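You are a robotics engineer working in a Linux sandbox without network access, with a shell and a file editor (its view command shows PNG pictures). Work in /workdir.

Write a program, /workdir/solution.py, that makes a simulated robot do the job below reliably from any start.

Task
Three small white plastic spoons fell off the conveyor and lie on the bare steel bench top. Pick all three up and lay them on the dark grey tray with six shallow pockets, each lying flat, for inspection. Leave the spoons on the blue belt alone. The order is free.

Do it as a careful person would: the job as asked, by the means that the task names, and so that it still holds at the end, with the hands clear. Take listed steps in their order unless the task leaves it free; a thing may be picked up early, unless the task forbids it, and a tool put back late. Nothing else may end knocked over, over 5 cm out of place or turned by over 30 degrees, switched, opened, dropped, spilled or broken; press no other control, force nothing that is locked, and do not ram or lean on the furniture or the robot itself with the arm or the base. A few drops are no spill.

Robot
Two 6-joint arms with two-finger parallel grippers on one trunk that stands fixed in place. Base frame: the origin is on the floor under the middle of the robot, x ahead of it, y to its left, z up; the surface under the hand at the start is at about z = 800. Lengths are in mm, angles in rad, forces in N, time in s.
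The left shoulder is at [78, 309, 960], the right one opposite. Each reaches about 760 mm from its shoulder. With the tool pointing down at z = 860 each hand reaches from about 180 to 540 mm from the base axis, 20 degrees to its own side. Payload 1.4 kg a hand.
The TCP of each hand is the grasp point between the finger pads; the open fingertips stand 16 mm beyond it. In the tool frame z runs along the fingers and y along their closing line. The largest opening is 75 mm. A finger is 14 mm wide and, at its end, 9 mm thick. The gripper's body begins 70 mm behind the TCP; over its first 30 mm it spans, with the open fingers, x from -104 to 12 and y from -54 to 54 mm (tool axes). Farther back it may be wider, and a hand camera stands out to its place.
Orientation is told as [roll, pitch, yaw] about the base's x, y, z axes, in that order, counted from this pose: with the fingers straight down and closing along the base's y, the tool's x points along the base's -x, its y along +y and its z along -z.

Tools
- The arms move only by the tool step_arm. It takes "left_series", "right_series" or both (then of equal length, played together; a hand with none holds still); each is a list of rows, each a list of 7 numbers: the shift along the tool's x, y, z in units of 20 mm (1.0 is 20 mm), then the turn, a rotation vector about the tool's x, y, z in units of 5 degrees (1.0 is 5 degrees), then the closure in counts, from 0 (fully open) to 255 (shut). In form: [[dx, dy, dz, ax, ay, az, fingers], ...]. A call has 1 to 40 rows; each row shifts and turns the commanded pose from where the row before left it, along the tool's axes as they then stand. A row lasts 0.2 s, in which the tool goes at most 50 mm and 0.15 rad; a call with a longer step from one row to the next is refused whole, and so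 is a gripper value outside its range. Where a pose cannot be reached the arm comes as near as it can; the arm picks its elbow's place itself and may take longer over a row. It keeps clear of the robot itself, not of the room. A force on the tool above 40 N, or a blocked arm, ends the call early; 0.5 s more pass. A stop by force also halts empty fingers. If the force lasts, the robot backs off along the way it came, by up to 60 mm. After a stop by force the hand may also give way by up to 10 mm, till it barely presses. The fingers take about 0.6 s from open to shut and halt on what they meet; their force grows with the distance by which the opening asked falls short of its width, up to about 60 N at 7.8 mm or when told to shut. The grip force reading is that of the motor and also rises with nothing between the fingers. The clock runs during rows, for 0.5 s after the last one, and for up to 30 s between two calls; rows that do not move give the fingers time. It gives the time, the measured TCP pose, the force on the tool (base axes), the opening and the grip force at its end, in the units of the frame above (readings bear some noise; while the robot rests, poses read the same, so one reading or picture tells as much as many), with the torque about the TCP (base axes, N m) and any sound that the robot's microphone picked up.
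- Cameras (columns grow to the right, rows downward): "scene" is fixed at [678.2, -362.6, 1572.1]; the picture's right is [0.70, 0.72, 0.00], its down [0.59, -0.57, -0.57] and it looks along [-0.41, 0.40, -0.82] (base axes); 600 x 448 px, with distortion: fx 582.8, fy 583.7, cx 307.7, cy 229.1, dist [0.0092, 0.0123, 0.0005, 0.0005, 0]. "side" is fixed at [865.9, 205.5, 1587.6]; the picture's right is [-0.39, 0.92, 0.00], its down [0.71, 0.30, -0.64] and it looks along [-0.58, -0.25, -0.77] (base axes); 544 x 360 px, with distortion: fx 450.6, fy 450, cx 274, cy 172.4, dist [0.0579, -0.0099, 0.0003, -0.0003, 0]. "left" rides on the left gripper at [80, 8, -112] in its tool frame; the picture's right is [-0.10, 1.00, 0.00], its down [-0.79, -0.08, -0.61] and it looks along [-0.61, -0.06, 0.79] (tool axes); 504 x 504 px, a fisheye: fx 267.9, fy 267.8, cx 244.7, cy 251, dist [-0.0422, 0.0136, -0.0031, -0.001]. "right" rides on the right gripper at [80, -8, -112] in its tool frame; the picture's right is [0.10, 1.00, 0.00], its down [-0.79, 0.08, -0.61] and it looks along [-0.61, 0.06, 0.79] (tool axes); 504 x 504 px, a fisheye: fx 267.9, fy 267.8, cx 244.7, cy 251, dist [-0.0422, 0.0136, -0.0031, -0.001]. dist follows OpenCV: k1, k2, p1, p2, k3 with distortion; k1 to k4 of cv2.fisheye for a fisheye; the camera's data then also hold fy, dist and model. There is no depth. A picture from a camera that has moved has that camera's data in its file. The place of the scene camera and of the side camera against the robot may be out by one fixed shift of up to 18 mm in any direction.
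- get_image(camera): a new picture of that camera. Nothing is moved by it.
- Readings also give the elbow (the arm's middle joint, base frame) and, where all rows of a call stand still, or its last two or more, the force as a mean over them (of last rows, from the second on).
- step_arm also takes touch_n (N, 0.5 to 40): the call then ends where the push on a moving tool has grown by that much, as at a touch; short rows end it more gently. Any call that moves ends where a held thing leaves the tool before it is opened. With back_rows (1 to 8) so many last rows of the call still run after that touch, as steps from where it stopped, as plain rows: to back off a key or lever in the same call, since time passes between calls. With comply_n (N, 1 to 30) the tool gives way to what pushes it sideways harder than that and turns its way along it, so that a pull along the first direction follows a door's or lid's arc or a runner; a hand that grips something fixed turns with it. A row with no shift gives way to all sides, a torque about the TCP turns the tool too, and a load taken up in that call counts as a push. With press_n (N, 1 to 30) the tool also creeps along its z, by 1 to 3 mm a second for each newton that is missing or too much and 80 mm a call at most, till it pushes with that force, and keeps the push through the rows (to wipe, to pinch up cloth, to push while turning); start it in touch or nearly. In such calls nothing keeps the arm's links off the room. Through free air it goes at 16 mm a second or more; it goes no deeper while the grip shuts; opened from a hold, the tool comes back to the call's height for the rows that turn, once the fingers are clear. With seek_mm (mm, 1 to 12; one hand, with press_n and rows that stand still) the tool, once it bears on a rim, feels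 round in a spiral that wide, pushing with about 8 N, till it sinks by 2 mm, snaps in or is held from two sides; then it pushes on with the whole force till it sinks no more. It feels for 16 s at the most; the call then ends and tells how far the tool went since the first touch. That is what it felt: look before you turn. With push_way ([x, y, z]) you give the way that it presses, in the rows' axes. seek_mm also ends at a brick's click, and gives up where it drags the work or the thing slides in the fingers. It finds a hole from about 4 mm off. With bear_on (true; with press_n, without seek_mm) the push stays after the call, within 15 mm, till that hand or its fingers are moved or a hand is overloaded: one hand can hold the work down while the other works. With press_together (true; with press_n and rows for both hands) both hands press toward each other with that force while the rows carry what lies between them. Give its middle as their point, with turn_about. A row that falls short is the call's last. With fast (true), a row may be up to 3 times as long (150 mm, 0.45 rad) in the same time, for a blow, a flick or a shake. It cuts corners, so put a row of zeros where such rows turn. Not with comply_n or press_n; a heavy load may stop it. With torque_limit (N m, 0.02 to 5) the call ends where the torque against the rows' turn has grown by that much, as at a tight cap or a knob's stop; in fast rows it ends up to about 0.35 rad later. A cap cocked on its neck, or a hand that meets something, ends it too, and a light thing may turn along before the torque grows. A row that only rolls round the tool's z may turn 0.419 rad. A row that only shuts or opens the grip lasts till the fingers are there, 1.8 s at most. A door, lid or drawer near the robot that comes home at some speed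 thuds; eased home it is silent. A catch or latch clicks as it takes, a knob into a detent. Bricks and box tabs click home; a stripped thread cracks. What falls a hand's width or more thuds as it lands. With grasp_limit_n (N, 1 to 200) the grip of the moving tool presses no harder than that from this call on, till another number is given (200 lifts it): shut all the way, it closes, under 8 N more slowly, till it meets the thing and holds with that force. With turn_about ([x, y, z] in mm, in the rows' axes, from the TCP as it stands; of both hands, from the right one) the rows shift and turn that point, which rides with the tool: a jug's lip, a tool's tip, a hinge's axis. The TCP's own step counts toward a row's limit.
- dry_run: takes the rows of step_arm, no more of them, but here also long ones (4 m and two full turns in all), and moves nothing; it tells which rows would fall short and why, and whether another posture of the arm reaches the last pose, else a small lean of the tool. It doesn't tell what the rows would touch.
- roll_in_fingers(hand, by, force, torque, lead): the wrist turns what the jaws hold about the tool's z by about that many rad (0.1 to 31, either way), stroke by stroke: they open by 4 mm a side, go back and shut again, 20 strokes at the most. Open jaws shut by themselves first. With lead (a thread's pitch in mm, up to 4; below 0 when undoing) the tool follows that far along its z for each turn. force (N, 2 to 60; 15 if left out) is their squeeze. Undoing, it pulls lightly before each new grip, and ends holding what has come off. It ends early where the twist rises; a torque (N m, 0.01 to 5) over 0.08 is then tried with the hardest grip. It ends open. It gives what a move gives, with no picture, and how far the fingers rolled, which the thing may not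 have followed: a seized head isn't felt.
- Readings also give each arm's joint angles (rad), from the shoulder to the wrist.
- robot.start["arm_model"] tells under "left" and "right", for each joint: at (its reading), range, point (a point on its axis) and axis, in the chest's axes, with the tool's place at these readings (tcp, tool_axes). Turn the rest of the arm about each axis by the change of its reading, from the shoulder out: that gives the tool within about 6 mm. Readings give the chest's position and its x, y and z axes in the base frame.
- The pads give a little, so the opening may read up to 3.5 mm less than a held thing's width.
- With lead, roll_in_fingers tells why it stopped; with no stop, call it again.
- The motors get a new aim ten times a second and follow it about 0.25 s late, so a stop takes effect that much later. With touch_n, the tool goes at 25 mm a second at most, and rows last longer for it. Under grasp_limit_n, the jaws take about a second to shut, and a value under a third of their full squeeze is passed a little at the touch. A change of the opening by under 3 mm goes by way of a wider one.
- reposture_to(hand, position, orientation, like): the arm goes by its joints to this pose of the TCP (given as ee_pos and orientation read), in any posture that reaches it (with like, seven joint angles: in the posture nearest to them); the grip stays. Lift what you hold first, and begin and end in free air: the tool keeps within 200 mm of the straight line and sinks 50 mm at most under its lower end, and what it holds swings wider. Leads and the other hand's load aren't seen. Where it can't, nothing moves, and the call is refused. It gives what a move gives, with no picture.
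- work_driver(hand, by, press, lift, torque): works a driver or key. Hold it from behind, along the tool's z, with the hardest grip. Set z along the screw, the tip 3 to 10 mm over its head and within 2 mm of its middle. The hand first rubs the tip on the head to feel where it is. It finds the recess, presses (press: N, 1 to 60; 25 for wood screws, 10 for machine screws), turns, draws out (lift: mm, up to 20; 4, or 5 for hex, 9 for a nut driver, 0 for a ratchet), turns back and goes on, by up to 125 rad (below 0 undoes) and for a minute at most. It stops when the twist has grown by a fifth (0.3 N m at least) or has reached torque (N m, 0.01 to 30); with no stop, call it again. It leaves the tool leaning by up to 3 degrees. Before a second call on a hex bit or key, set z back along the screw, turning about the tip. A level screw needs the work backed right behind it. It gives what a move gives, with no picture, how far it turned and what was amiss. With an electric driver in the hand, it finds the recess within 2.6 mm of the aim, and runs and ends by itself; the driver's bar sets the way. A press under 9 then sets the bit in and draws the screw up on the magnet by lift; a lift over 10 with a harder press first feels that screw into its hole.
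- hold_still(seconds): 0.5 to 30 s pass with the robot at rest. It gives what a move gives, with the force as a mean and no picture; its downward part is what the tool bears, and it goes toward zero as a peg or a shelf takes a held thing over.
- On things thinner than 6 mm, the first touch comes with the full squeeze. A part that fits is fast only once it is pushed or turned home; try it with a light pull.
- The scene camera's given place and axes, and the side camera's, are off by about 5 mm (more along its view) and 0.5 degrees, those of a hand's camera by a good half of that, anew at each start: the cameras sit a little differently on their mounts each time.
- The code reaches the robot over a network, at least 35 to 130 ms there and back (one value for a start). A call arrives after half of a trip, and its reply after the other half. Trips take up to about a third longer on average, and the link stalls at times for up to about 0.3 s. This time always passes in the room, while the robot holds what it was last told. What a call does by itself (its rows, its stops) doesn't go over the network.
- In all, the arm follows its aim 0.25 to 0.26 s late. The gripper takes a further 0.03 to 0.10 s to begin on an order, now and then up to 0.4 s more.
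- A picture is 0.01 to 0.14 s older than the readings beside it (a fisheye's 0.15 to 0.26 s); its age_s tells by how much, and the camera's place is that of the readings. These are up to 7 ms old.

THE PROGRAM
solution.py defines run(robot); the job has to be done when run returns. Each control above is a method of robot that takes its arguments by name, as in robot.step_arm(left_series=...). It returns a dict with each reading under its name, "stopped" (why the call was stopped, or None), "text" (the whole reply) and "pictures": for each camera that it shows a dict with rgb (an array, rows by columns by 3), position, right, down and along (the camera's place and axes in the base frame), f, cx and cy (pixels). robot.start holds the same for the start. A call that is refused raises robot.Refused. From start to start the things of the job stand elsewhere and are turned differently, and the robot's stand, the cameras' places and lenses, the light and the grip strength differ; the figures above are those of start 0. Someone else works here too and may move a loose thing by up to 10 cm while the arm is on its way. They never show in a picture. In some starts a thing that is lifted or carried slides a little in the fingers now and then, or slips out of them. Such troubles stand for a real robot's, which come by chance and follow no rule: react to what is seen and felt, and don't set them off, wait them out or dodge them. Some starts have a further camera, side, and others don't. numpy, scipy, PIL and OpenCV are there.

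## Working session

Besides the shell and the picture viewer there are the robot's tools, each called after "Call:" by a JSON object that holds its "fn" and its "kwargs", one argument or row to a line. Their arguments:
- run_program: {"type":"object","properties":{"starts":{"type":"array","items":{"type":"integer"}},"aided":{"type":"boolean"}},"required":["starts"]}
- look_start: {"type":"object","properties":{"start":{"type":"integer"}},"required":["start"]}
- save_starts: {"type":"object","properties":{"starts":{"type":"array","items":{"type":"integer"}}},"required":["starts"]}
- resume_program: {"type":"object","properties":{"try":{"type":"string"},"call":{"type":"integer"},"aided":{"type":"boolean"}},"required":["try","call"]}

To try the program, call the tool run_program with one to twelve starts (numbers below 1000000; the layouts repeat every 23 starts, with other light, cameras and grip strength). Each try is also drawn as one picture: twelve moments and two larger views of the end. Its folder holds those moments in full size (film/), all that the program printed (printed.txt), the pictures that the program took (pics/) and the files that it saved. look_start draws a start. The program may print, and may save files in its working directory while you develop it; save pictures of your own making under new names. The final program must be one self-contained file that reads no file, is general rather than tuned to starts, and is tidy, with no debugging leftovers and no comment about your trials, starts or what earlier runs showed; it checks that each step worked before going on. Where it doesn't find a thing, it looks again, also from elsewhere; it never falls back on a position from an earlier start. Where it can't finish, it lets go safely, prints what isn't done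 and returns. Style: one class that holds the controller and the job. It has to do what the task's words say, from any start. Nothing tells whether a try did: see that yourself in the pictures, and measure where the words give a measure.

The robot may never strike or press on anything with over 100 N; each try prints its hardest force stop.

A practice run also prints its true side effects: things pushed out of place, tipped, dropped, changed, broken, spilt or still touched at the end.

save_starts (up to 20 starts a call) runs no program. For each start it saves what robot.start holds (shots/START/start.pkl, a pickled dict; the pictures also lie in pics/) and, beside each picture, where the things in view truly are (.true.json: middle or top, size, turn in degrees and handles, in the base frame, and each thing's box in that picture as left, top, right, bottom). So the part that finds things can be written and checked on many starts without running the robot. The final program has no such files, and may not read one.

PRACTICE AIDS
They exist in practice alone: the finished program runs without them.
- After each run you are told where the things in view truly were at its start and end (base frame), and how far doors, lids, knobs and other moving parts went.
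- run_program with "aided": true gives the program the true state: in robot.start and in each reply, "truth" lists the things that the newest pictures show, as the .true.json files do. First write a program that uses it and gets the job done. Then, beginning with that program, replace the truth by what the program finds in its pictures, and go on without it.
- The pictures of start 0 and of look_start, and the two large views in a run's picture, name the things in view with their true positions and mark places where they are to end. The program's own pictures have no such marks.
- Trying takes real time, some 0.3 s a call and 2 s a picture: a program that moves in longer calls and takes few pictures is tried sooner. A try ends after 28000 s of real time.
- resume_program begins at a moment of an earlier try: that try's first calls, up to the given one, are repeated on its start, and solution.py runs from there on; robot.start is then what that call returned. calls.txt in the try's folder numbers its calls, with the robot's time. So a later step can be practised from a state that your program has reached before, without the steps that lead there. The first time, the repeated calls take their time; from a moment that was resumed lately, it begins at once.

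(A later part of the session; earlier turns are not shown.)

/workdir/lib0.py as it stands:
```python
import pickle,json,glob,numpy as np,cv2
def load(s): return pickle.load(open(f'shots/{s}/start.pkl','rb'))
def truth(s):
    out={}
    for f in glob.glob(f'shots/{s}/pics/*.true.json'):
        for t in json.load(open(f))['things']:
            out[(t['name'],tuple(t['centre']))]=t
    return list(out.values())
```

View /workdir/v/scene0.png

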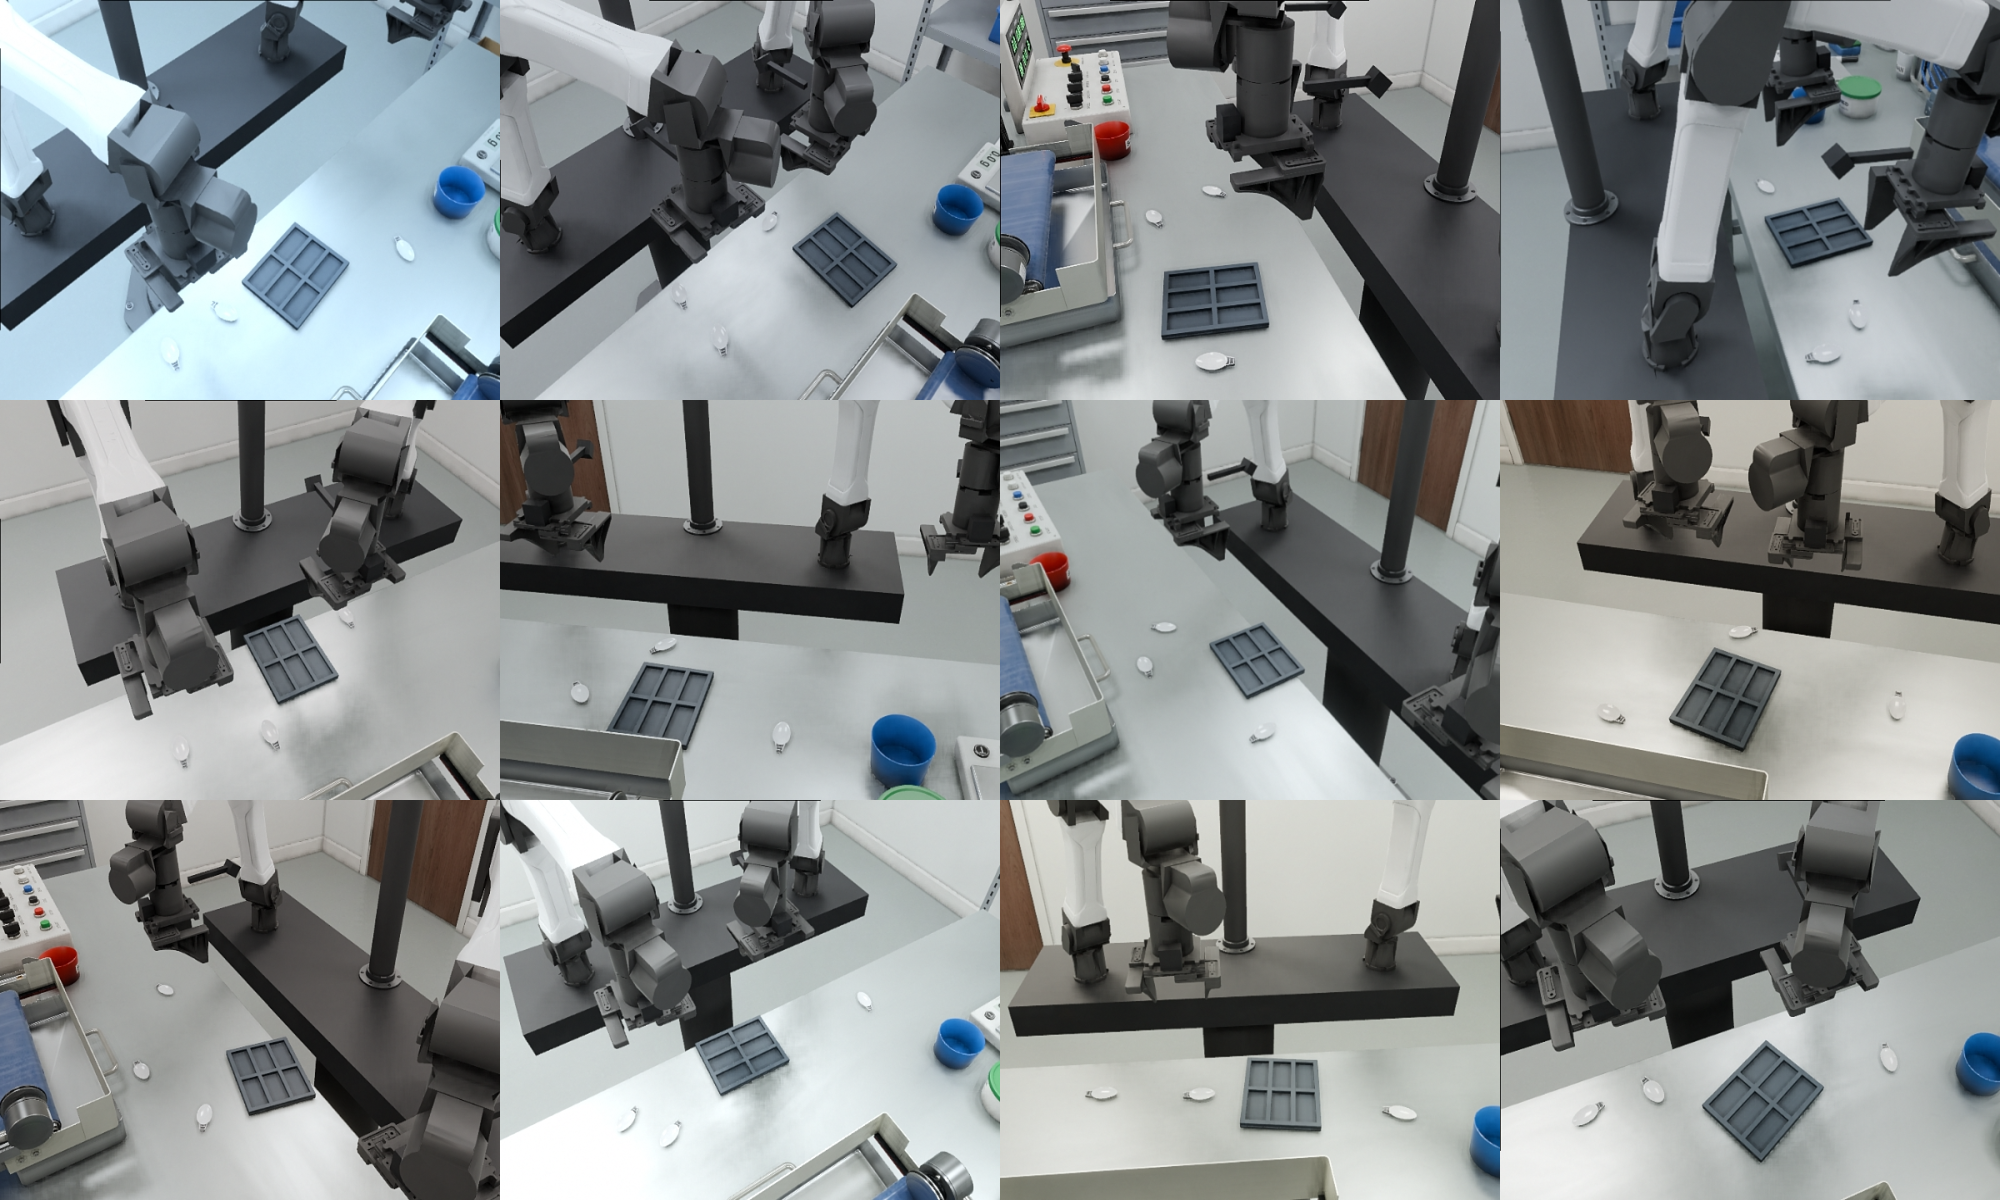

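View /workdir/v/right0.png

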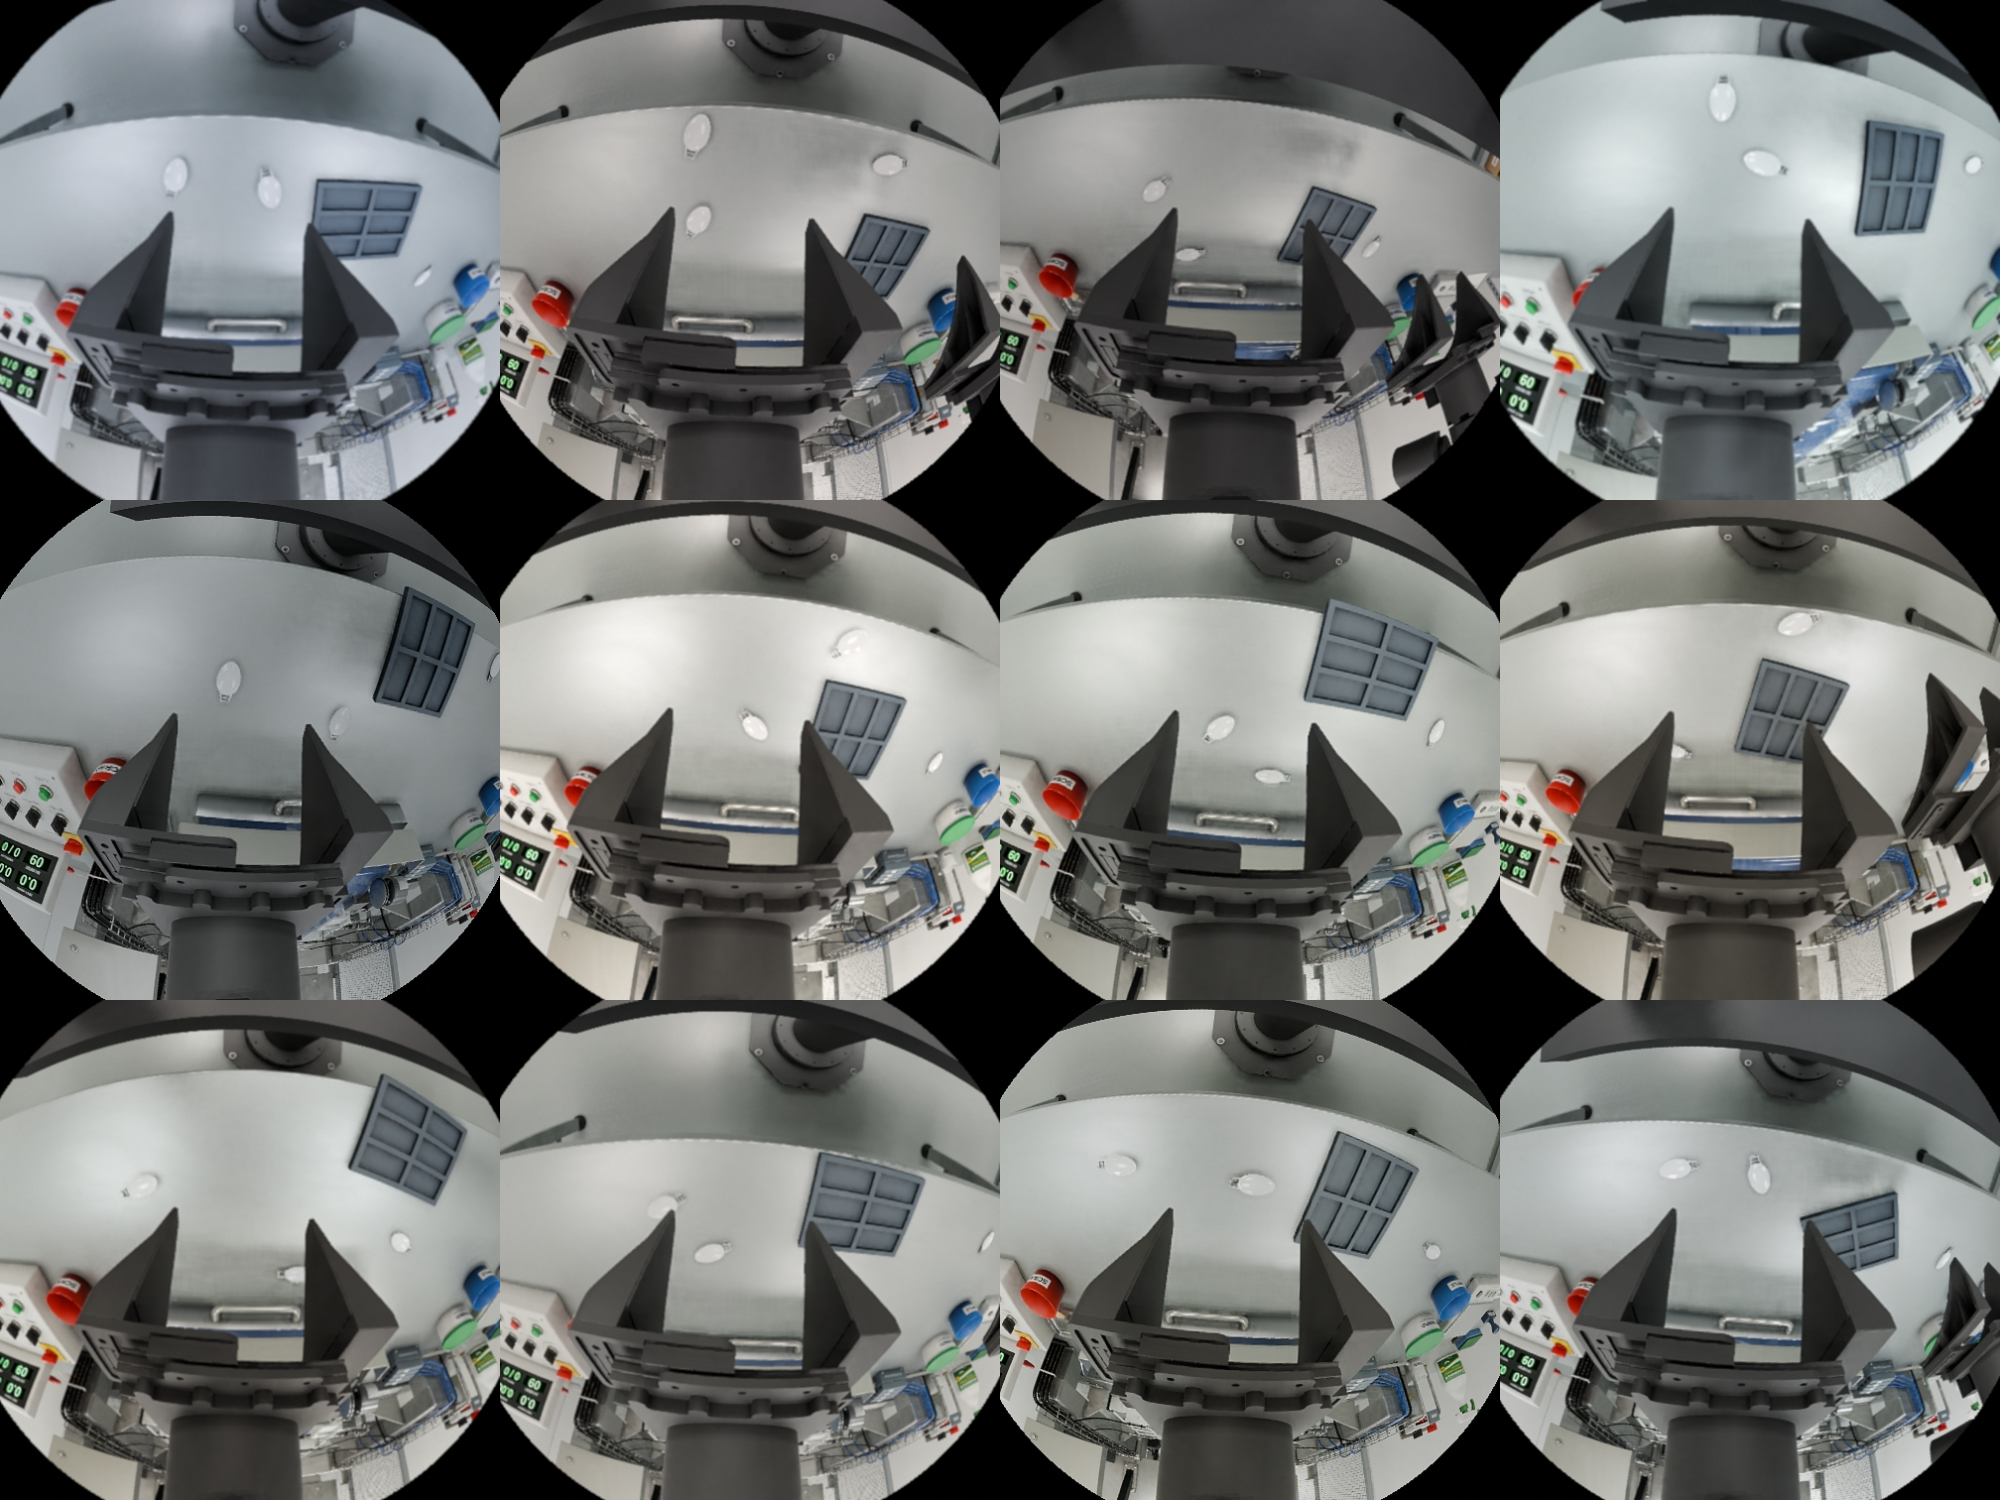

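```bash
cd /workdir; python3 -c "
from lib0 import *
ims=[]
for s in range(23):
  d=load(s)
  for cam in ['scene','right','left']:
    T=json.load(open(f'shots/{s}/pics/000_{cam}.true.json'))['things']
    im=d['pictures'][cam]['rgb']
    for t in T:
      if t['name']=='plastic spoon' and 'box' in t:
        l,u,r,b=t['box']
        if max(r-l,b-u)>=42 and l>0 and u>0:
          c=((l+r)/2,(u+b)/2)
          ims.append(cv2.resize(cv2.getRectSubPix(im,(64,64),c),(256,256),interpolation=cv2.INTER_CUBIC))
print(len(ims))
ims=ims[:42]
while len(ims)<42: ims.append(ims[0]*0)
cv2.imwrite('v/a.png',np.vstack([np.hstack(ims[i*7:i*7+7]) for i in range(6)])[...,::-1])
im=load(2)['pictures']['scene']['rgb']
cv2.imwrite('v/b.png',cv2.resize(im[270:430,170:350],None,fx=6,fy=6,interpolation=cv2.INTER_CUBIC)[...,::-1])
"; grep -vE 'spoon|sample tray|^[0-9]' layouts.txt | sort | uniq -c
```

```text
29
      1      batch card [470.0, 675.0, 801.0] [127.0, 76.0, 2.0] -86.0 0
      1      batch card [501.0, 725.0, 801.0] [127.0, 76.0, 2.0] -86.0 0
      1      batch card [502.0, 675.0, 801.0] [127.0, 76.0, 2.0] -86.0 0
      1      batch card [503.0, 725.0, 801.0] [127.0, 76.0, 2.0] -86.0 0
      1      batch card [517.0, 675.0, 801.0] [127.0, 76.0, 2.0] -86.0 0
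      1      batch card [521.0, 725.0, 801.0] [127.0, 76.0, 2.0] -86.0 0
      1      batch card [530.0, 625.0, 801.0] [127.0, 76.0, 2.0] -86.0 0
      1      batch card [551.0, 625.0, 801.0] [127.0, 76.0, 2.0] -86.0 0
      1      batch card [554.0, 675.0, 801.0] [127.0, 76.0, 2.0] -86.0 0
      1      batch card [572.0, 675.0, 801.0] [127.0, 76.0, 2.0] -86.0 0
      1      batch card [580.0, 652.0, 801.0] [127.0, 76.0, 2.0] -86.0 0
      1      batch card [580.0, 657.0, 801.0] [127.0, 76.0, 2.0] -86.0 0
      1      batch card [605.0, 625.0, 801.0] [127.0, 76.0, 2.0] -86.0 0
      1      batch tub [565.0, 305.0, 829.0] [98.0, 98.0, 57.0] -90.0 0
      1      batch tub [590.0, 355.0, 829.0] [98.0, 98.0, 57.0] -90.0 0
      1      batch tub [615.0, 355.0, 829.0] [98.0, 98.0, 57.0] -90.0 0
      1      batch tub [621.0, 405.0, 829.0] [98.0, 98.0, 57.0] -90.0 0
      1      batch tub [622.0, 355.0, 829.0] [98.0, 98.0, 57.0] -90.0 0
      1      batch tub [623.0, 405.0, 829.0] [98.0, 98.0, 57.0] -90.0 0
      1      batch tub [637.0, 355.0, 829.0] [98.0, 98.0, 57.0] -90.0 0
      1      batch tub [641.0, 405.0, 829.0] [98.0, 98.0, 57.0] -90.0 0
      1      batch tub [648.0, 355.0, 829.0] [98.0, 98.0, 57.0] -90.0 0
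      1      batch tub [650.0, 305.0, 829.0] [98.0, 98.0, 57.0] -90.0 0
      1      batch tub [671.0, 305.0, 829.0] [98.0, 98.0, 57.0] -90.0 0
      1      batch tub [685.0, 305.0, 829.0] [98.0, 98.0, 57.0] -90.0 0
      1      bench scale [520.0, 500.0, 821.0] [140.0, 190.0, 42.0] -90.0 0
      1      bench scale [551.0, 550.0, 821.0] [140.0, 190.0, 42.0] -90.0 0
      1      bench scale [552.0, 500.0, 821.0] [140.0, 190.0, 42.0] -90.0 0
      1      bench scale [553.0, 550.0, 821.0] [140.0, 190.0, 42.0] -90.0 0
      1      bench scale [567.0, 500.0, 821.0] [140.0, 190.0, 42.0] -90.0 0
      1      bench scale [571.0, 550.0, 821.0] [140.0, 190.0, 42.0] -90.0 0
      1      bench scale [580.0, 450.0, 821.0] [140.0, 190.0, 42.0] -90.0 0
      1      bench scale [601.0, 450.0, 821.0] [140.0, 190.0, 42.0] -90.0 0
      1      bench scale [604.0, 500.0, 821.0] [140.0, 190.0, 42.0] -90.0 0
      1      bench scale [622.0, 500.0, 821.0] [140.0, 190.0, 42.0] -90.0 0
      1      bench scale [630.0, 477.0, 821.0] [140.0, 190.0, 42.0] -90.0 0
      1      bench scale [630.0, 482.0, 821.0] [140.0, 190.0, 42.0] -90.0 0
      1      bench scale [655.0, 450.0, 821.0] [140.0, 190.0, 42.0] -90.0 0
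      3      catch tray [604.0, -121.0, 825.0] [370.0, 201.0, 50.0] -90.0 0
      3      catch tray [604.0, -171.0, 825.0] [370.0, 201.0, 50.0] -90.0 0
      4      catch tray [654.0, -121.0, 825.0] [370.0, 201.0, 50.0] -90.0 0
      5      catch tray [654.0, -171.0, 825.0] [370.0, 201.0, 50.0] -90.0 0
      4      catch tray [654.0, -71.0, 825.0] [370.0, 201.0, 50.0] -90.0 0
      1      catch tray [704.0, -121.0, 825.0] [370.0, 201.0, 50.0] -90.0 0
      3      catch tray [704.0, -171.0, 825.0] [370.0, 201.0, 50.0] -90.0 0
      1      inspection dish [645.0, -425.0, 808.0] [135.0, 110.0, 16.0] -90.0 0
      2      inspection dish [645.0, -475.0, 808.0] [135.0, 110.0, 16.0] -90.0 0
      1      inspection dish [695.0, -375.0, 808.0] [135.0, 110.0, 16.0] -90.0 0
      1      pre-inked stamp [612.0, 700.0, 838.0] [62.0, 30.0, 76.0] -90.0 0
      1      pre-inked stamp [640.0, 650.0, 838.0] [62.0, 30.0, 76.0] -90.0 0
      1      sample cup [440.0, 300.0, 828.0] [84.0, 82.0, 55.0] -90.0 0
      1      sample cup [465.0, 350.0, 828.0] [84.0, 82.0, 55.0] -90.0 0
      1      sample cup [486.0, 300.0, 828.0] [84.0, 82.0, 55.0] -90.0 0
      1      sample cup [490.0, 350.0, 828.0] [84.0, 82.0, 55.0] -90.0 0
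      1      sample cup [491.0, 300.0, 828.0] [84.0, 82.0, 55.0] -90.0 0
      1      sample cup [496.0, 300.0, 828.0] [84.0, 82.0, 55.0] -90.0 0
      1      sample cup [496.0, 400.0, 828.0] [84.0, 82.0, 55.0] -90.0 0
      1      sample cup [497.0, 350.0, 828.0] [84.0, 82.0, 55.0] -90.0 0
      1      sample cup [498.0, 400.0, 828.0] [84.0, 82.0, 55.0] -90.0 0
      1      sample cup [512.0, 350.0, 828.0] [84.0, 82.0, 55.0] -90.0 0
      1      sample cup [516.0, 400.0, 828.0] [84.0, 82.0, 55.0] -90.0 0
      1      sample cup [521.0, 400.0, 828.0] [84.0, 82.0, 55.0] -90.0 0
      1      sample cup [523.0, 350.0, 828.0] [84.0, 82.0, 55.0] -90.0 0
      1      sample cup [525.0, 300.0, 828.0] [84.0, 82.0, 55.0] -90.0 0
      1      sample cup [535.0, 350.0, 828.0] [84.0, 82.0, 55.0] -90.0 0
      1      sample cup [546.0, 300.0, 828.0] [84.0, 82.0, 55.0] -90.0 0
      1      sample cup [549.0, 350.0, 828.0] [84.0, 82.0, 55.0] -90.0 0
      1      sample cup [560.0, 300.0, 828.0] [84.0, 82.0, 55.0] -90.0 0
      1      sample cup [567.0, 350.0, 828.0] [84.0, 82.0, 55.0] -90.0 0
      1      sample cup [575.0, 327.0, 828.0] [84.0, 82.0, 55.0] -90.0 0
      1      sample cup [575.0, 332.0, 828.0] [84.0, 82.0, 55.0] -90.0 0
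      1      sample cup [591.0, 300.0, 828.0] [84.0, 82.0, 55.0] -90.0 0
      1      sample cup [600.0, 300.0, 828.0] [84.0, 82.0, 55.0] -90.0 0
      2      scrap cup [525.0, -435.0, 828.0] [84.0, 82.0, 55.0] -90.0 0
      3      scrap cup [525.0, -485.0, 828.0] [84.0, 82.0, 55.0] -90.0 0
      4      scrap cup [575.0, -385.0, 828.0] [84.0, 82.0, 55.0] -90.0 0
      4      scrap cup [575.0, -435.0, 828.0] [84.0, 82.0, 55.0] -90.0 0
      1      scrap cup [575.0, -485.0, 828.0] [84.0, 82.0, 55.0] -90.0 0
      1      scrap cup [625.0, -435.0, 828.0] [84.0, 82.0, 55.0] -90.0 0
      3      scrap cup [625.0, -485.0, 828.0] [84.0, 82.0, 55.0] -90.0 0
      1      tub lid [565.0, 305.0, 856.0] [106.0, 106.0, 10.0] -90.0 0
      1      tub lid [590.0, 355.0, 856.0] [106.0, 106.0, 10.0] -90.0 0
      1      tub lid [615.0, 355.0, 856.0] [106.0, 106.0, 10.0] -90.0 0
      1      tub lid [616.0, 305.0, 856.0] [106.0, 106.0, 10.0] -90.0 0
      1      tub lid [621.0, 405.0, 856.0] [106.0, 106.0, 10.0] -90.0 0
      1      tub lid [622.0, 355.0, 856.0] [106.0, 106.0, 10.0] -90.0 0
      1      tub lid [623.0, 405.0, 856.0] [106.0, 106.0, 10.0] -90.0 0
      1      tub lid [637.0, 355.0, 856.0] [106.0, 106.0, 10.0] -90.0 0
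      1      tub lid [641.0, 405.0, 856.0] [106.0, 106.0, 10.0] -90.0 0
      1      tub lid [648.0, 355.0, 856.0] [106.0, 106.0, 10.0] -90.0 0
      1      tub lid [650.0, 305.0, 856.0] [106.0, 106.0, 10.0] -90.0 0
      1      tub lid [660.0, 355.0, 856.0] [106.0, 106.0, 10.0] -90.0 0
      1      tub lid [671.0, 305.0, 856.0] [106.0, 106.0, 10.0] -90.0 0
      1      tub lid [674.0, 355.0, 856.0] [106.0, 106.0, 10.0] -90.0 0
      1      tub lid [685.0, 305.0, 856.0] [106.0, 106.0, 10.0] -90.0 0
```

View /workdir/v/a.png

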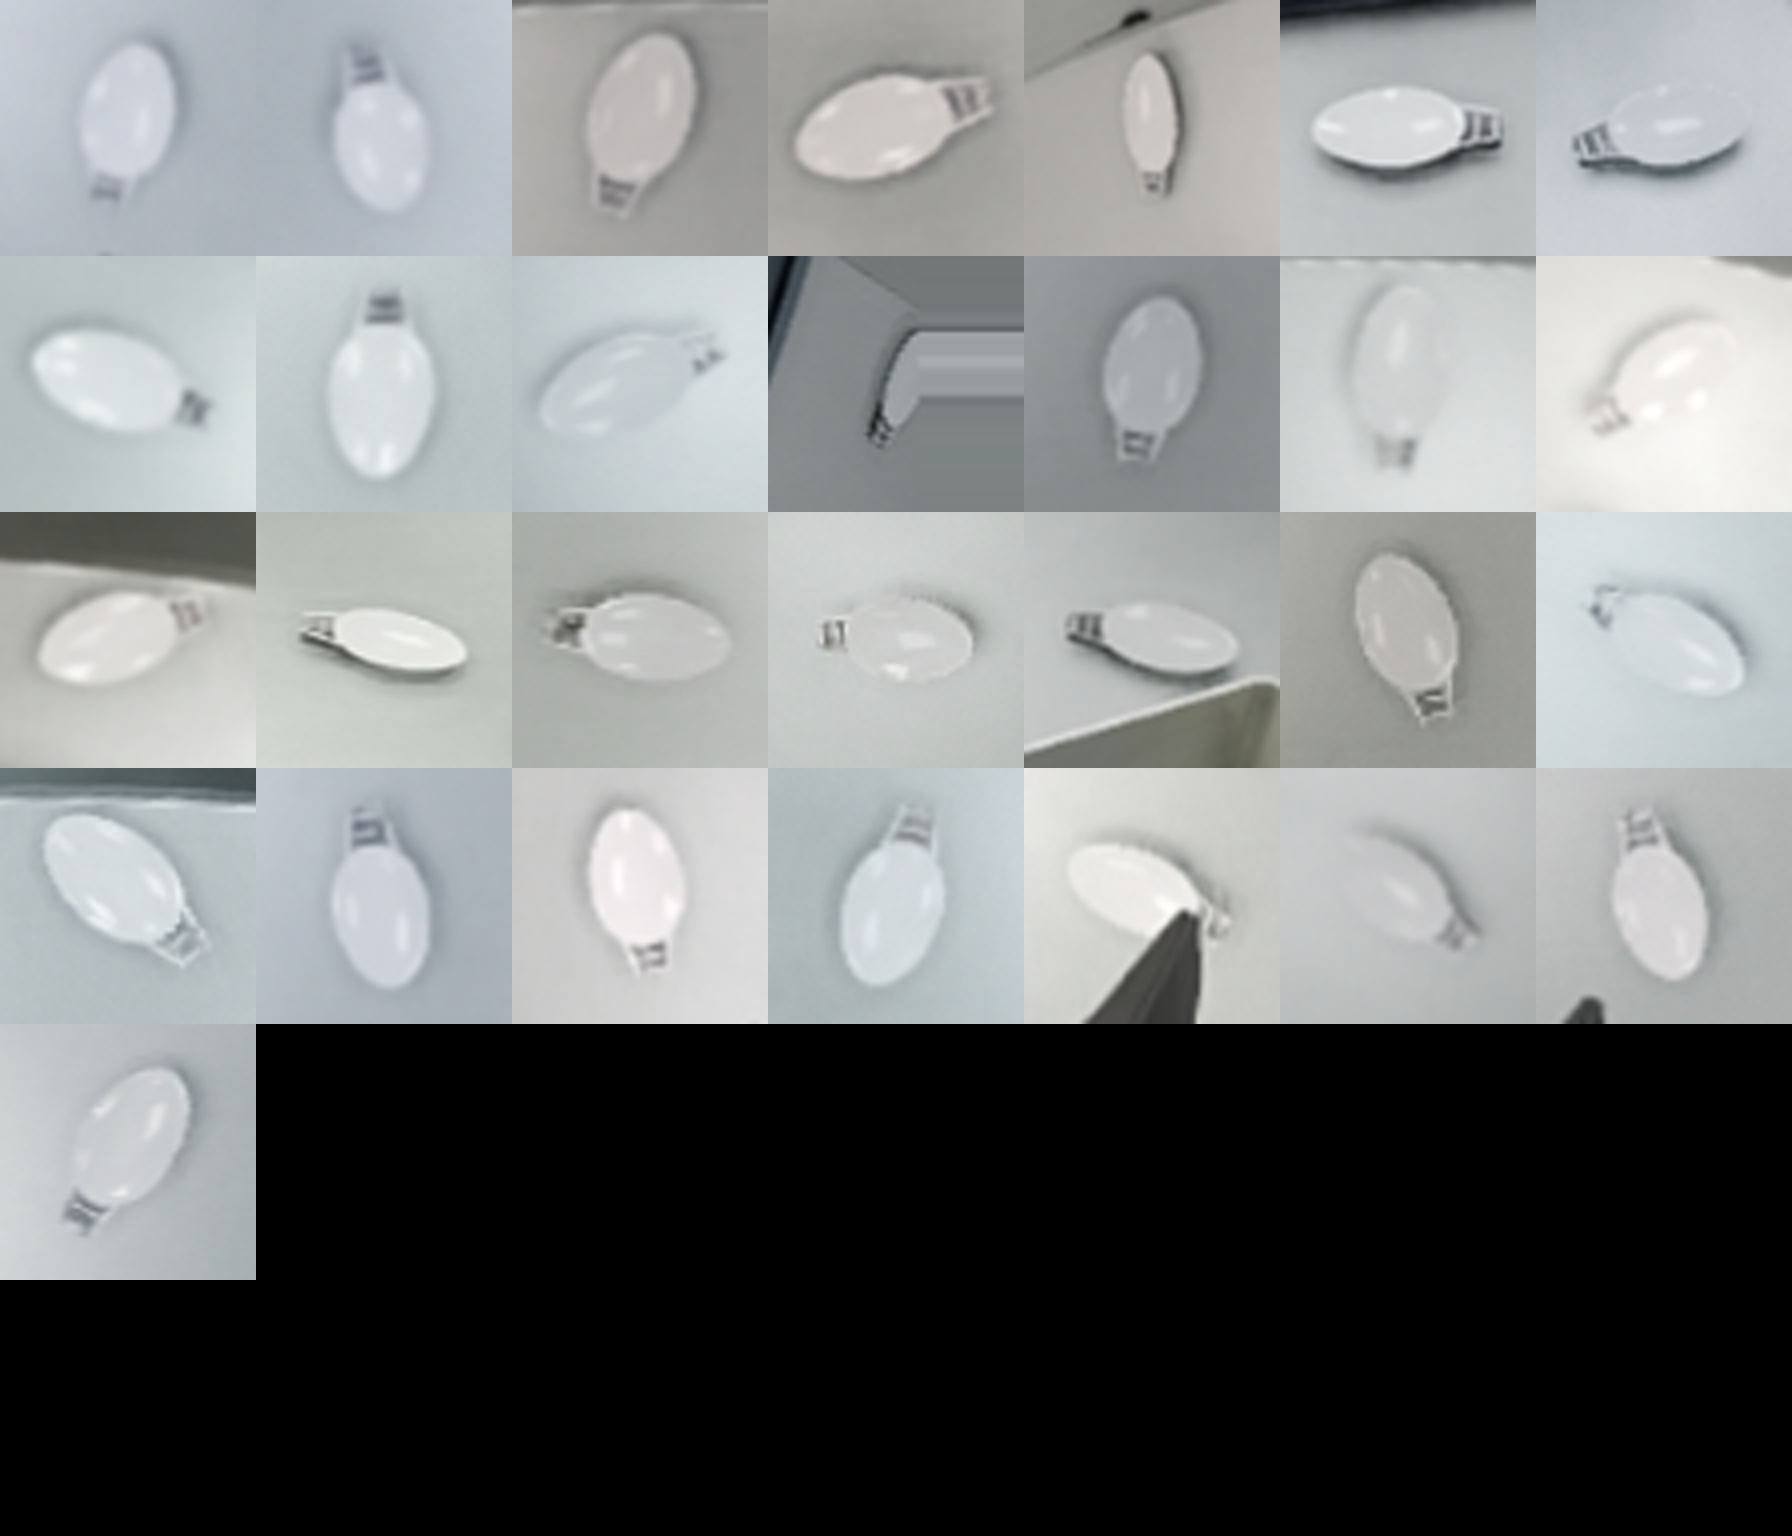

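View /workdir/v/b.png

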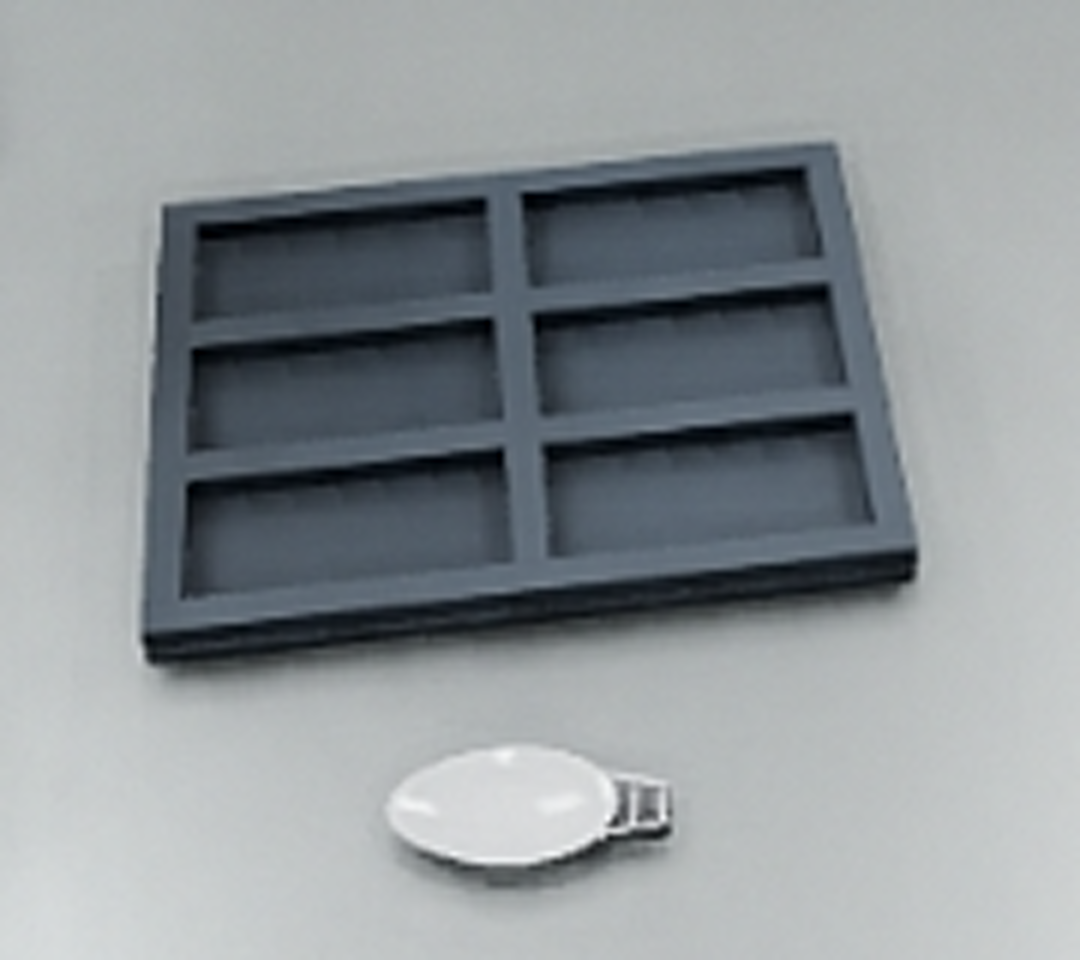

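```bash
cd /workdir; cat > exp_base.py <<'E'
import numpy as np, pickle, math
from scipy.spatial.transform import Rotation as Rot
R0=np.diag([-1.,1,-1])
def rot(rpy): return Rot.from_euler('xyz',rpy).as_matrix()@R0
class X:
    def __init__(s,robot):
        s.r=robot; s.last=robot.start; s.log=[('start',robot.start)]
        s.cmd={h:[np.array(s.last[h+'_ee_pos']),rot(s.last[h+'_orientation'])] for h in('left','right')}
        s.g={'left':0,'right':0}
    def pose(s,h): return np.array(s.last[h+'_ee_pos']),rot(s.last[h+'_orientation'])
    def note(s,tag,h,o):
        s.log.append((tag,o))
        if h+'_ee_pos' in o:
            s.last=o
            print(tag,'t',o['clock'],'cmd',s.cmd[h][0].round(1),'pos',o[h+'_ee_pos'],'rpy',o[h+'_orientation'],'F',o[h+'_ft_force'],'w',o[h+'_grip_width'],o[h+'_grasp_force'],'stop',o['stopped'],list(o.get('pictures',{})))
    def go(s,h,p,R=None,g=None,step=30,tag='go',hold=0,**kw):
        p0,R0_=s.cmd[h]; R=R0_ if R is None else R; p=np.array(p,float)
        if g is not None: s.g[h]=g
        rv=Rot.from_matrix(R0_.T@R).as_rotvec()
        n=max(1,math.ceil(np.linalg.norm(p-p0)/step),math.ceil(np.linalg.norm(rv)/0.14))
        rows=[];Rc=R0_
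        for i in range(n):
            rows.append(list(Rc.T@(p-p0)/n/20)+list(np.degrees(rv/n)/5)+[s.g[h]])
            Rc=Rc@Rot.from_rotvec(rv/n).as_matrix()
        rows+=[[0]*6+[s.g[h]]]*hold
        rows=[[float(v) for v in r] for r in rows]
        o=s.r.step_arm(**{h+'_series':rows},**kw)
        s.cmd[h]=[p,R]; s.note(tag,h,o); return o
    def pic(s,c,tag='pic'):
        o=s.r.get_image(camera=c); s.log.append((tag,o)); return o
    def save(s): pickle.dump(s.log,open('log.pkl','wb'))
E
cat exp_base.py > solution.py; cat >> solution.py <<'E'
def run(robot):
    x=X(robot)
    try:
        print(robot.start.keys())
        T=robot.start['truth']
        print(T)
        T=T['things'] if isinstance(T,dict) else T
        sp=[t for t in T if t['name']=='plastic spoon' and t['centre'][2]<820]
        sp.sort(key=lambda t:t['centre'][1]); t=sp[0]
        h='right'
        yaw=math.radians((t['yaw']+90)%180-90)
        R=rot([0,0,yaw]); c=np.array(t['centre'])
        o=x.go(h,[c[0],c[1],920],R,g=0); print(o['text']); print(o.keys())
        o=x.pic(h); print(o['text']); print(o.keys())
        x.go(h,[c[0],c[1],920],R,g=0)
        x.go(h,[c[0],c[1],920],R,g=100,hold=3)
        x.pic(h)
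        x.go(h,[c[0],c[1],870],R);x.pic(h)
        x.go(h,[c[0],c[1],845],R);x.pic(h)
        for dx in (1,2,3,4,3,2,1,0,-1,-2,0):
            x.go(h,[c[0]+dx,c[1]+dx,845],R)
        o=x.go(h,[c[0],c[1],800],R,step=3,touch_n=4); print(o['text']);x.pic(h)
        p,_=x.pose(h)
        x.cmd[h][0]=p
        o=x.go(h,p,R,hold=2);
        o=x.go(h,p,R,g=255,hold=4,grasp_limit_n=10); print(o['text']);x.pic(h)
        x.go(h,p+[0,0,50],R);x.pic(h); x.pic('scene')
    finally: x.save()
E
```

```text
(no output)
```

Call:
{"fn": "run_program", "kwargs": {
  "starts": [0],
  "aided": true
}}

```text
start 0: the program ran to its end; ended at 22 s after 28 calls; force stops 0; side effects: spoon is still touched; picture: runs/003_start0/film.png
truly, at the start (base frame, mm): plastic spoon middle [538.0, 152.0, 803.0], turned -21.0 degrees; sample tray middle [432.0, -23.0, 805.0], turned -85.0 degrees; plastic spoon middle [382.0, -265.0, 803.0], turned 163.0 degrees; plastic spoon middle [392.0, -158.0, 803.0], turned 15.0 degrees; tare key middle [533.0, 407.0, 836.0], slid to -0.0 (shut 0.0, open 2.0); sample cup middle [546.0, 300.0, 828.0], turned -90.0 degrees; bench scale middle [601.0, 450.0, 821.0], turned -90.0 degrees; batch card middle [551.0, 625.0, 801.0], turned -86.0 degrees; catch tray middle [704.0, -171.0, 825.0], turned -90.0 degrees; tub lid middle [671.0, 305.0, 856.0], turned -90.0 degrees; scrap cup middle [625.0, -485.0, 828.0], turned -90.0 degrees; batch tub middle [671.0, 305.0, 829.0], turned -90.0 degrees
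truly, at the end (base frame, mm): plastic spoon middle [538.0, 152.0, 803.0], turned -21.0 degrees; sample tray middle [432.0, -23.0, 805.0], turned -85.0 degrees; plastic spoon middle [382.0, -264.0, 847.0], turned 161.0 degrees; plastic spoon middle [392.0, -158.0, 803.0], turned 15.0 degrees; tare key middle [533.0, 407.0, 836.0], slid to -0.0 (shut 0.0, open 2.0); scrap cup middle [625.0, -485.0, 828.0], turned -90.0 degrees; sample cup middle [546.0, 300.0, 828.0], turned -90.0 degrees; catch tray middle [704.0, -171.0, 825.0], turned -90.0 degrees; bench scale middle [601.0, 450.0, 821.0], turned -90.0 degrees; batch card middle [551.0, 625.0, 801.0], turned -86.0 degrees; scorched spoon middle [714.0, -506.0, 807.0], turned 86.0 degrees; start button middle [622.0, -605.0, 874.0], slid to -0.0 (shut 0.0, open 4.0); inspection dish middle [745.0, -475.0, 808.0], turned -90.0 degrees; tub lid middle [671.0, 305.0, 856.0], turned -90.0 degrees; batch tub middle [671.0, 305.0, 829.0], turned -90.0 degrees; plastic spoon middle [817.0, -159.0, 903.0], turned -125.0 degrees
truly, parts that move: tare key slides from 0 (shut) to 2 (open) mm: -0 at the start, -0 to -0 on the way, -0 at the end; start button slides from 0 (shut) to 4 (open) mm: -0 at the start, -0 to -0 on the way, -0 at the end
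09, -0.3] F [-0.4, 0.7, -1.1] w 46.1 0.1 stop None []
go t 17.0 cmd [ 382. -265.  800.] pos [384.6, -264.6, 816.6] rpy [0.003, -0.009, -0.3] F [3.8, -0.3, 0.0] w 46.1 0.1 stop stopped in row 13 (right hand): the force on the tool changed by as much as was asked; the commanded pose now lies on the row's line, as far along as the tool got []
clock: 17.0
left_ee_pos: [286.0, 434.0, 965.7]
left_orientation: [0.007, 0.0, 0.004]
left_ft_force: [0.1, 0.7, 0.0]
left_ft_torque: [0.04, 0.01, 0.01]
left_grip_width: 75.0
left_grasp_force: 0.0
left_joint angles: [-0.457, 0.11, 0.0, 1.766, 1.262, 1.578, -0.454]
left_elbow: [102.8, 324.4, 1219.9]
right_ee_pos: [384.6, -264.6, 816.6]
right_orientation: [0.003, -0.009, -0.3]
right_ft_force: [3.8, -0.3, 0.0]
right_ft_torque: [-0.02, 0.08, 0.03]
right_grip_width: 46.1
right_grasp_force: 0.1
right_joint angles: [0.061, 0.517, 0.0, 1.847, 0.77, 1.571, 0.361]
right_elbow: [209.8, -288.3, 1190.4]
right joints allow a turn about the tool's z of: [1.745, -2.443]
chest position: [-0.0, 0.0, 960.1]
chest axes: [[1.0, 0.0, 0.0], [0.0, 1.0, 0.0], [0.0, 0.0, 1.0]]
stopped in row 13 (right hand): the force on the tool changed by as much as was asked; the commanded pose now lies on the row's line, as far along as the tool got
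go t 18.2 cmd [ 384.6 -264.6  816.6] pos [383.0, -264.4, 816.8] rpy [0.002, -0.002, -0.3] F [-0.7, -0.3, 0.5] w 46.1 0.1 stop None []
go t 21.1 cmd [ 384.6 -264.6  816.6] pos [382.9, -264.6, 816.7] rpy [0.0, -0.002, -0.298] F [2.0, -0.3, 1.1] w 25.4 7.7 stop None []
clock: 21.1
left_ee_pos: [285.9, 434.0, 965.6]
left_orientation: [0.007, 0.0, 0.004]
left_ft_force: [0.5, -0.8, 0.3]
left_mean force: [-0.2, 0.02, -0.07]
left_ft_torque: [-0.03, -0.02, 0.06]
left_grip_width: 75.0
left_grasp_force: 0.2
left_joint angles: [-0.457, 0.11, 0.0, 1.766, 1.262, 1.578, -0.454]
left_elbow: [102.8, 324.4, 1219.9]
right_ee_pos: [382.9, -264.6, 816.7]
right_orientation: [0.0, -0.002, -0.298]
right_ft_force: [2.0, -0.3, 1.1]
right_mean force: [1.59, 0.03, 0.51]
right_ft_torque: [0.01, 0.04, 0.0]
right_grip_width: 25.4
right_grasp_force: 7.7
right_joint angles: [0.061, 0.517, 0.0, 1.847, 0.777, 1.571, 0.36]
right_elbow: [211.7, -294.0, 1187.4]
right joints allow a turn about the tool's z of: [1.745, -2.443]
chest position: [-0.0, 0.0, 960.1]
chest axes: [[1.0, 0.0, 0.0], [0.0, 1.0, 0.0], [0.0, 0.0, 1.0]]
go t 22.2 cmd [ 384.6 -264.6  866.6] pos [382.4, -265.4, 861.2] rpy [-0.004, 0.01, -0.3] F [-5.3, 0.0, -2.0] w 25.4 7.6 stop None []
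```

```bash
cd /workdir; ls runs/003_start0 runs/003_start0/pics; grep -E '^(go|dict)' runs/003_start0/printed.txt | cut -c1-200; sed -n 2p runs/003_start0/printed.txt | cut -c1-600; cat runs/003_start0/calls.txt | head -5; python3 -c "
import pickle,numpy as np,cv2
L=pickle.load(open('runs/003_start0/log.pkl','rb'))
ims=[o['pictures']['right']['rgb'] for t,o in L if t=='pic' and 'right' in o['pictures']]
print([ (list(o.keys())) for t,o in L if t=='pic'][0])
print(len(ims))
ims=[cv2.resize(i[80:380,100:400],None,fx=2,fy=2,interpolation=cv2.INTER_CUBIC) for i in ims[1:7]]
cv2.imwrite('v/a.png',np.vstack([np.hstack(ims[:3]),np.hstack(ims[3:6])])[...,::-1])
"
```

```text
runs/003_start0:
calls.txt
film
film.png
log.pkl
pics
printed.txt
solution.py

runs/003_start0/pics:
000_left.json
000_left.png
000_right.json
000_right.png
000_scene.json
000_scene.png
000_side.json
000_side.png
002_right.json
002_right.png
005_right.json
005_right.png
007_right.json
007_right.png
010_right.json
010_right.png
025_right.json
025_right.png
028_right.json
028_right.png
031_right.json
031_right.png
032_scene.json
032_scene.png
dict_keys(['stopped', 'text', 'clock', 'left_ee_pos', 'left_orientation', 'left_ft_force', 'left_ft_torque', 'left_grip_width', 'left_grasp_force', 'left_joint angles', 'left_elbow', 'right_ee_pos', '
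go t 1.4 cmd [ 382. -265.  920.] pos [380.4, -263.9, 924.2] rpy [0.003, -0.01, -0.291] F [-3.2, 0.9, 0.2] w 74.9 0.1 stop None []
dict_keys(['stopped', 'text', 'clock', 'left_ee_pos', 'left_orientation', 'left_ft_force', 'left_ft_torque', 'left_grip_width', 'left_grasp_force', 'left_joint angles', 'left_elbow', 'right_ee_pos', '
dict_keys(['stopped', 'text', 'taken', 'truth', 'pictures'])
go t 2.2 cmd [ 382. -265.  920.] pos [380.4, -264.0, 924.2] rpy [0.003, -0.01, -0.291] F [-0.7, -0.5, 1.7] w 74.9 0.0 stop None []
go t 3.8 cmd [ 382. -265.  920.] pos [380.1, -263.8, 923.4] rpy [0.003, -0.009, -0.291] F [-0.9, -0.8, 1.3] w 46.1 0.0 stop None []
go t 4.8 cmd [ 382. -265.  870.] pos [383.5, -264.9, 874.2] rpy [0.003, -0.011, -0.295] F [1.4, 0.3, 1.9] w 46.1 0.0 stop None []
go t 5.6 cmd [ 382. -265.  845.] pos [383.3, -264.9, 848.9] rpy [0.004, -0.007, -0.295] F [-0.3, 0.8, 2.7] w 46.1 0.0 stop None []
go t 6.4 cmd [ 383. -264.  845.] pos [382.9, -263.8, 847.9] rpy [0.002, -0.005, -0.295] F [-4.0, -0.1, 1.4] w 46.1 0.0 stop None []
go t 7.1 cmd [ 384. -263.  845.] pos [383.1, -263.9, 845.9] rpy [0.0, 0.002, -0.295] F [-4.8, -0.5, 0.0] w 46.1 0.0 stop None []
go t 7.9 cmd [ 385. -262.  845.] pos [383.8, -263.1, 846.3] rpy [0.0, -0.002, -0.298] F [-3.3, -0.1, -0.4] w 46.1 0.0 stop None []
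go t 8.6 cmd [ 386. -261.  845.] pos [384.5, -262.3, 846.6] rpy [0.002, -0.002, -0.298] F [-4.4, -0.3, -0.4] w 46.1 0.0 stop None []
go t 9.4 cmd [ 385. -262.  845.] pos [384.6, -263.0, 846.7] rpy [0.002, -0.002, -0.3] F [-3.7, 0.0, -0.1] w 46.1 0.1 stop None []
go t 10.1 cmd [ 384. -263.  845.] pos [384.6, -262.9, 846.6] rpy [0.002, -0.002, -0.3] F [-1.8, 0.2, 0.1] w 46.1 0.1 stop None []
go t 10.9 cmd [ 383. -264.  845.] pos [384.6, -263.4, 846.6] rpy [0.002, -0.003, -0.3] F [0.3, 0.6, 0.7] w 46.1 0.0 stop None []
go t 11.6 cmd [ 382. -265.  845.] pos [384.0, -263.6, 846.1] rpy [0.0, -0.002, -0.3] F [1.3, -0.3, 0.2] w 46.1 0.0 stop None []
go t 12.4 cmd [ 381. -266.  845.] pos [380.8, -264.1, 844.4] rpy [-0.002, 0.005, -0.302] F [3.6, 0.6, 0.6] w 46.1 0.1 stop None []
go t 13.1 cmd [ 380. -267.  845.] pos [379.9, -265.5, 843.8] rpy [-0.004, 0.009, -0.302] F [0.7, -0.7, 0.1] w 46.1 0.0 stop None []
go t 13.8 cmd [ 382. -265.  845.] pos [379.9, -265.0, 843.9] rpy [-0.003, 0.009, -0.3] F [-0.4, 0.7, -1.1] w 46.1 0.1 stop None []
go t 17.0 cmd [ 382. -265.  800.] pos [384.6, -264.6, 816.6] rpy [0.003, -0.009, -0.3] F [3.8, -0.3, 0.0] w 46.1 0.1 stop stopped in row 13 (right hand): the force on the tool changed by as much as wa
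go t 18.2 cmd [ 384.6 -264.6  816.6] pos [383.0, -264.4, 816.8] rpy [0.002, -0.002, -0.3] F [-0.7, -0.3, 0.5] w 46.1 0.1 stop None []
go t 21.1 cmd [ 384.6 -264.6  816.6] pos [382.9, -264.6, 816.7] rpy [0.0, -0.002, -0.298] F [2.0, -0.3, 1.1] w 25.4 7.7 stop None []
go t 22.2 cmd [ 384.6 -264.6  866.6] pos [382.4, -265.4, 861.2] rpy [-0.004, 0.01, -0.3] F [-5.3, 0.0, -2.0] w 25.4 7.6 stop None []
[{'name': 'plastic spoon', 'centre': [538.0, 152.0, 803.0], 'size': [52.0, 26.0, 6.0], 'yaw': -21.0, 'tilt': 0, 'foot_top_z': [800.0, 806.0]}, {'name': 'sample tray', 'centre': [432.0, -23.0, 805.0], 'size': [152.0, 124.0, 11.0], 'yaw': -85.0, 'tilt': 0, 'foot_top_z': [800.0, 811.0]}, {'name': 'plastic spoon', 'centre': [382.0, -265.0, 803.0], 'size': [52.0, 26.0, 6.0], 'yaw': 163.0, 'tilt': 0, 'foot_top_z': [800.0, 806.0]}, {'name': 'plastic spoon', 'centre': [392.0, -158.0, 803.0], 'size': [52.0, 26.0, 6.0], 'yaw': 15.0, 'tilt': 0, 'foot_top_z': [800.0, 806.0]}, {'name': 'tare key', 'centre'
1 1.4 s step_arm
2 1.5 s get_image
3 2.2 s step_arm
4 3.8 s step_arm
5 3.8 s get_image
['stopped', 'text', 'taken', 'truth', 'pictures']
7
```

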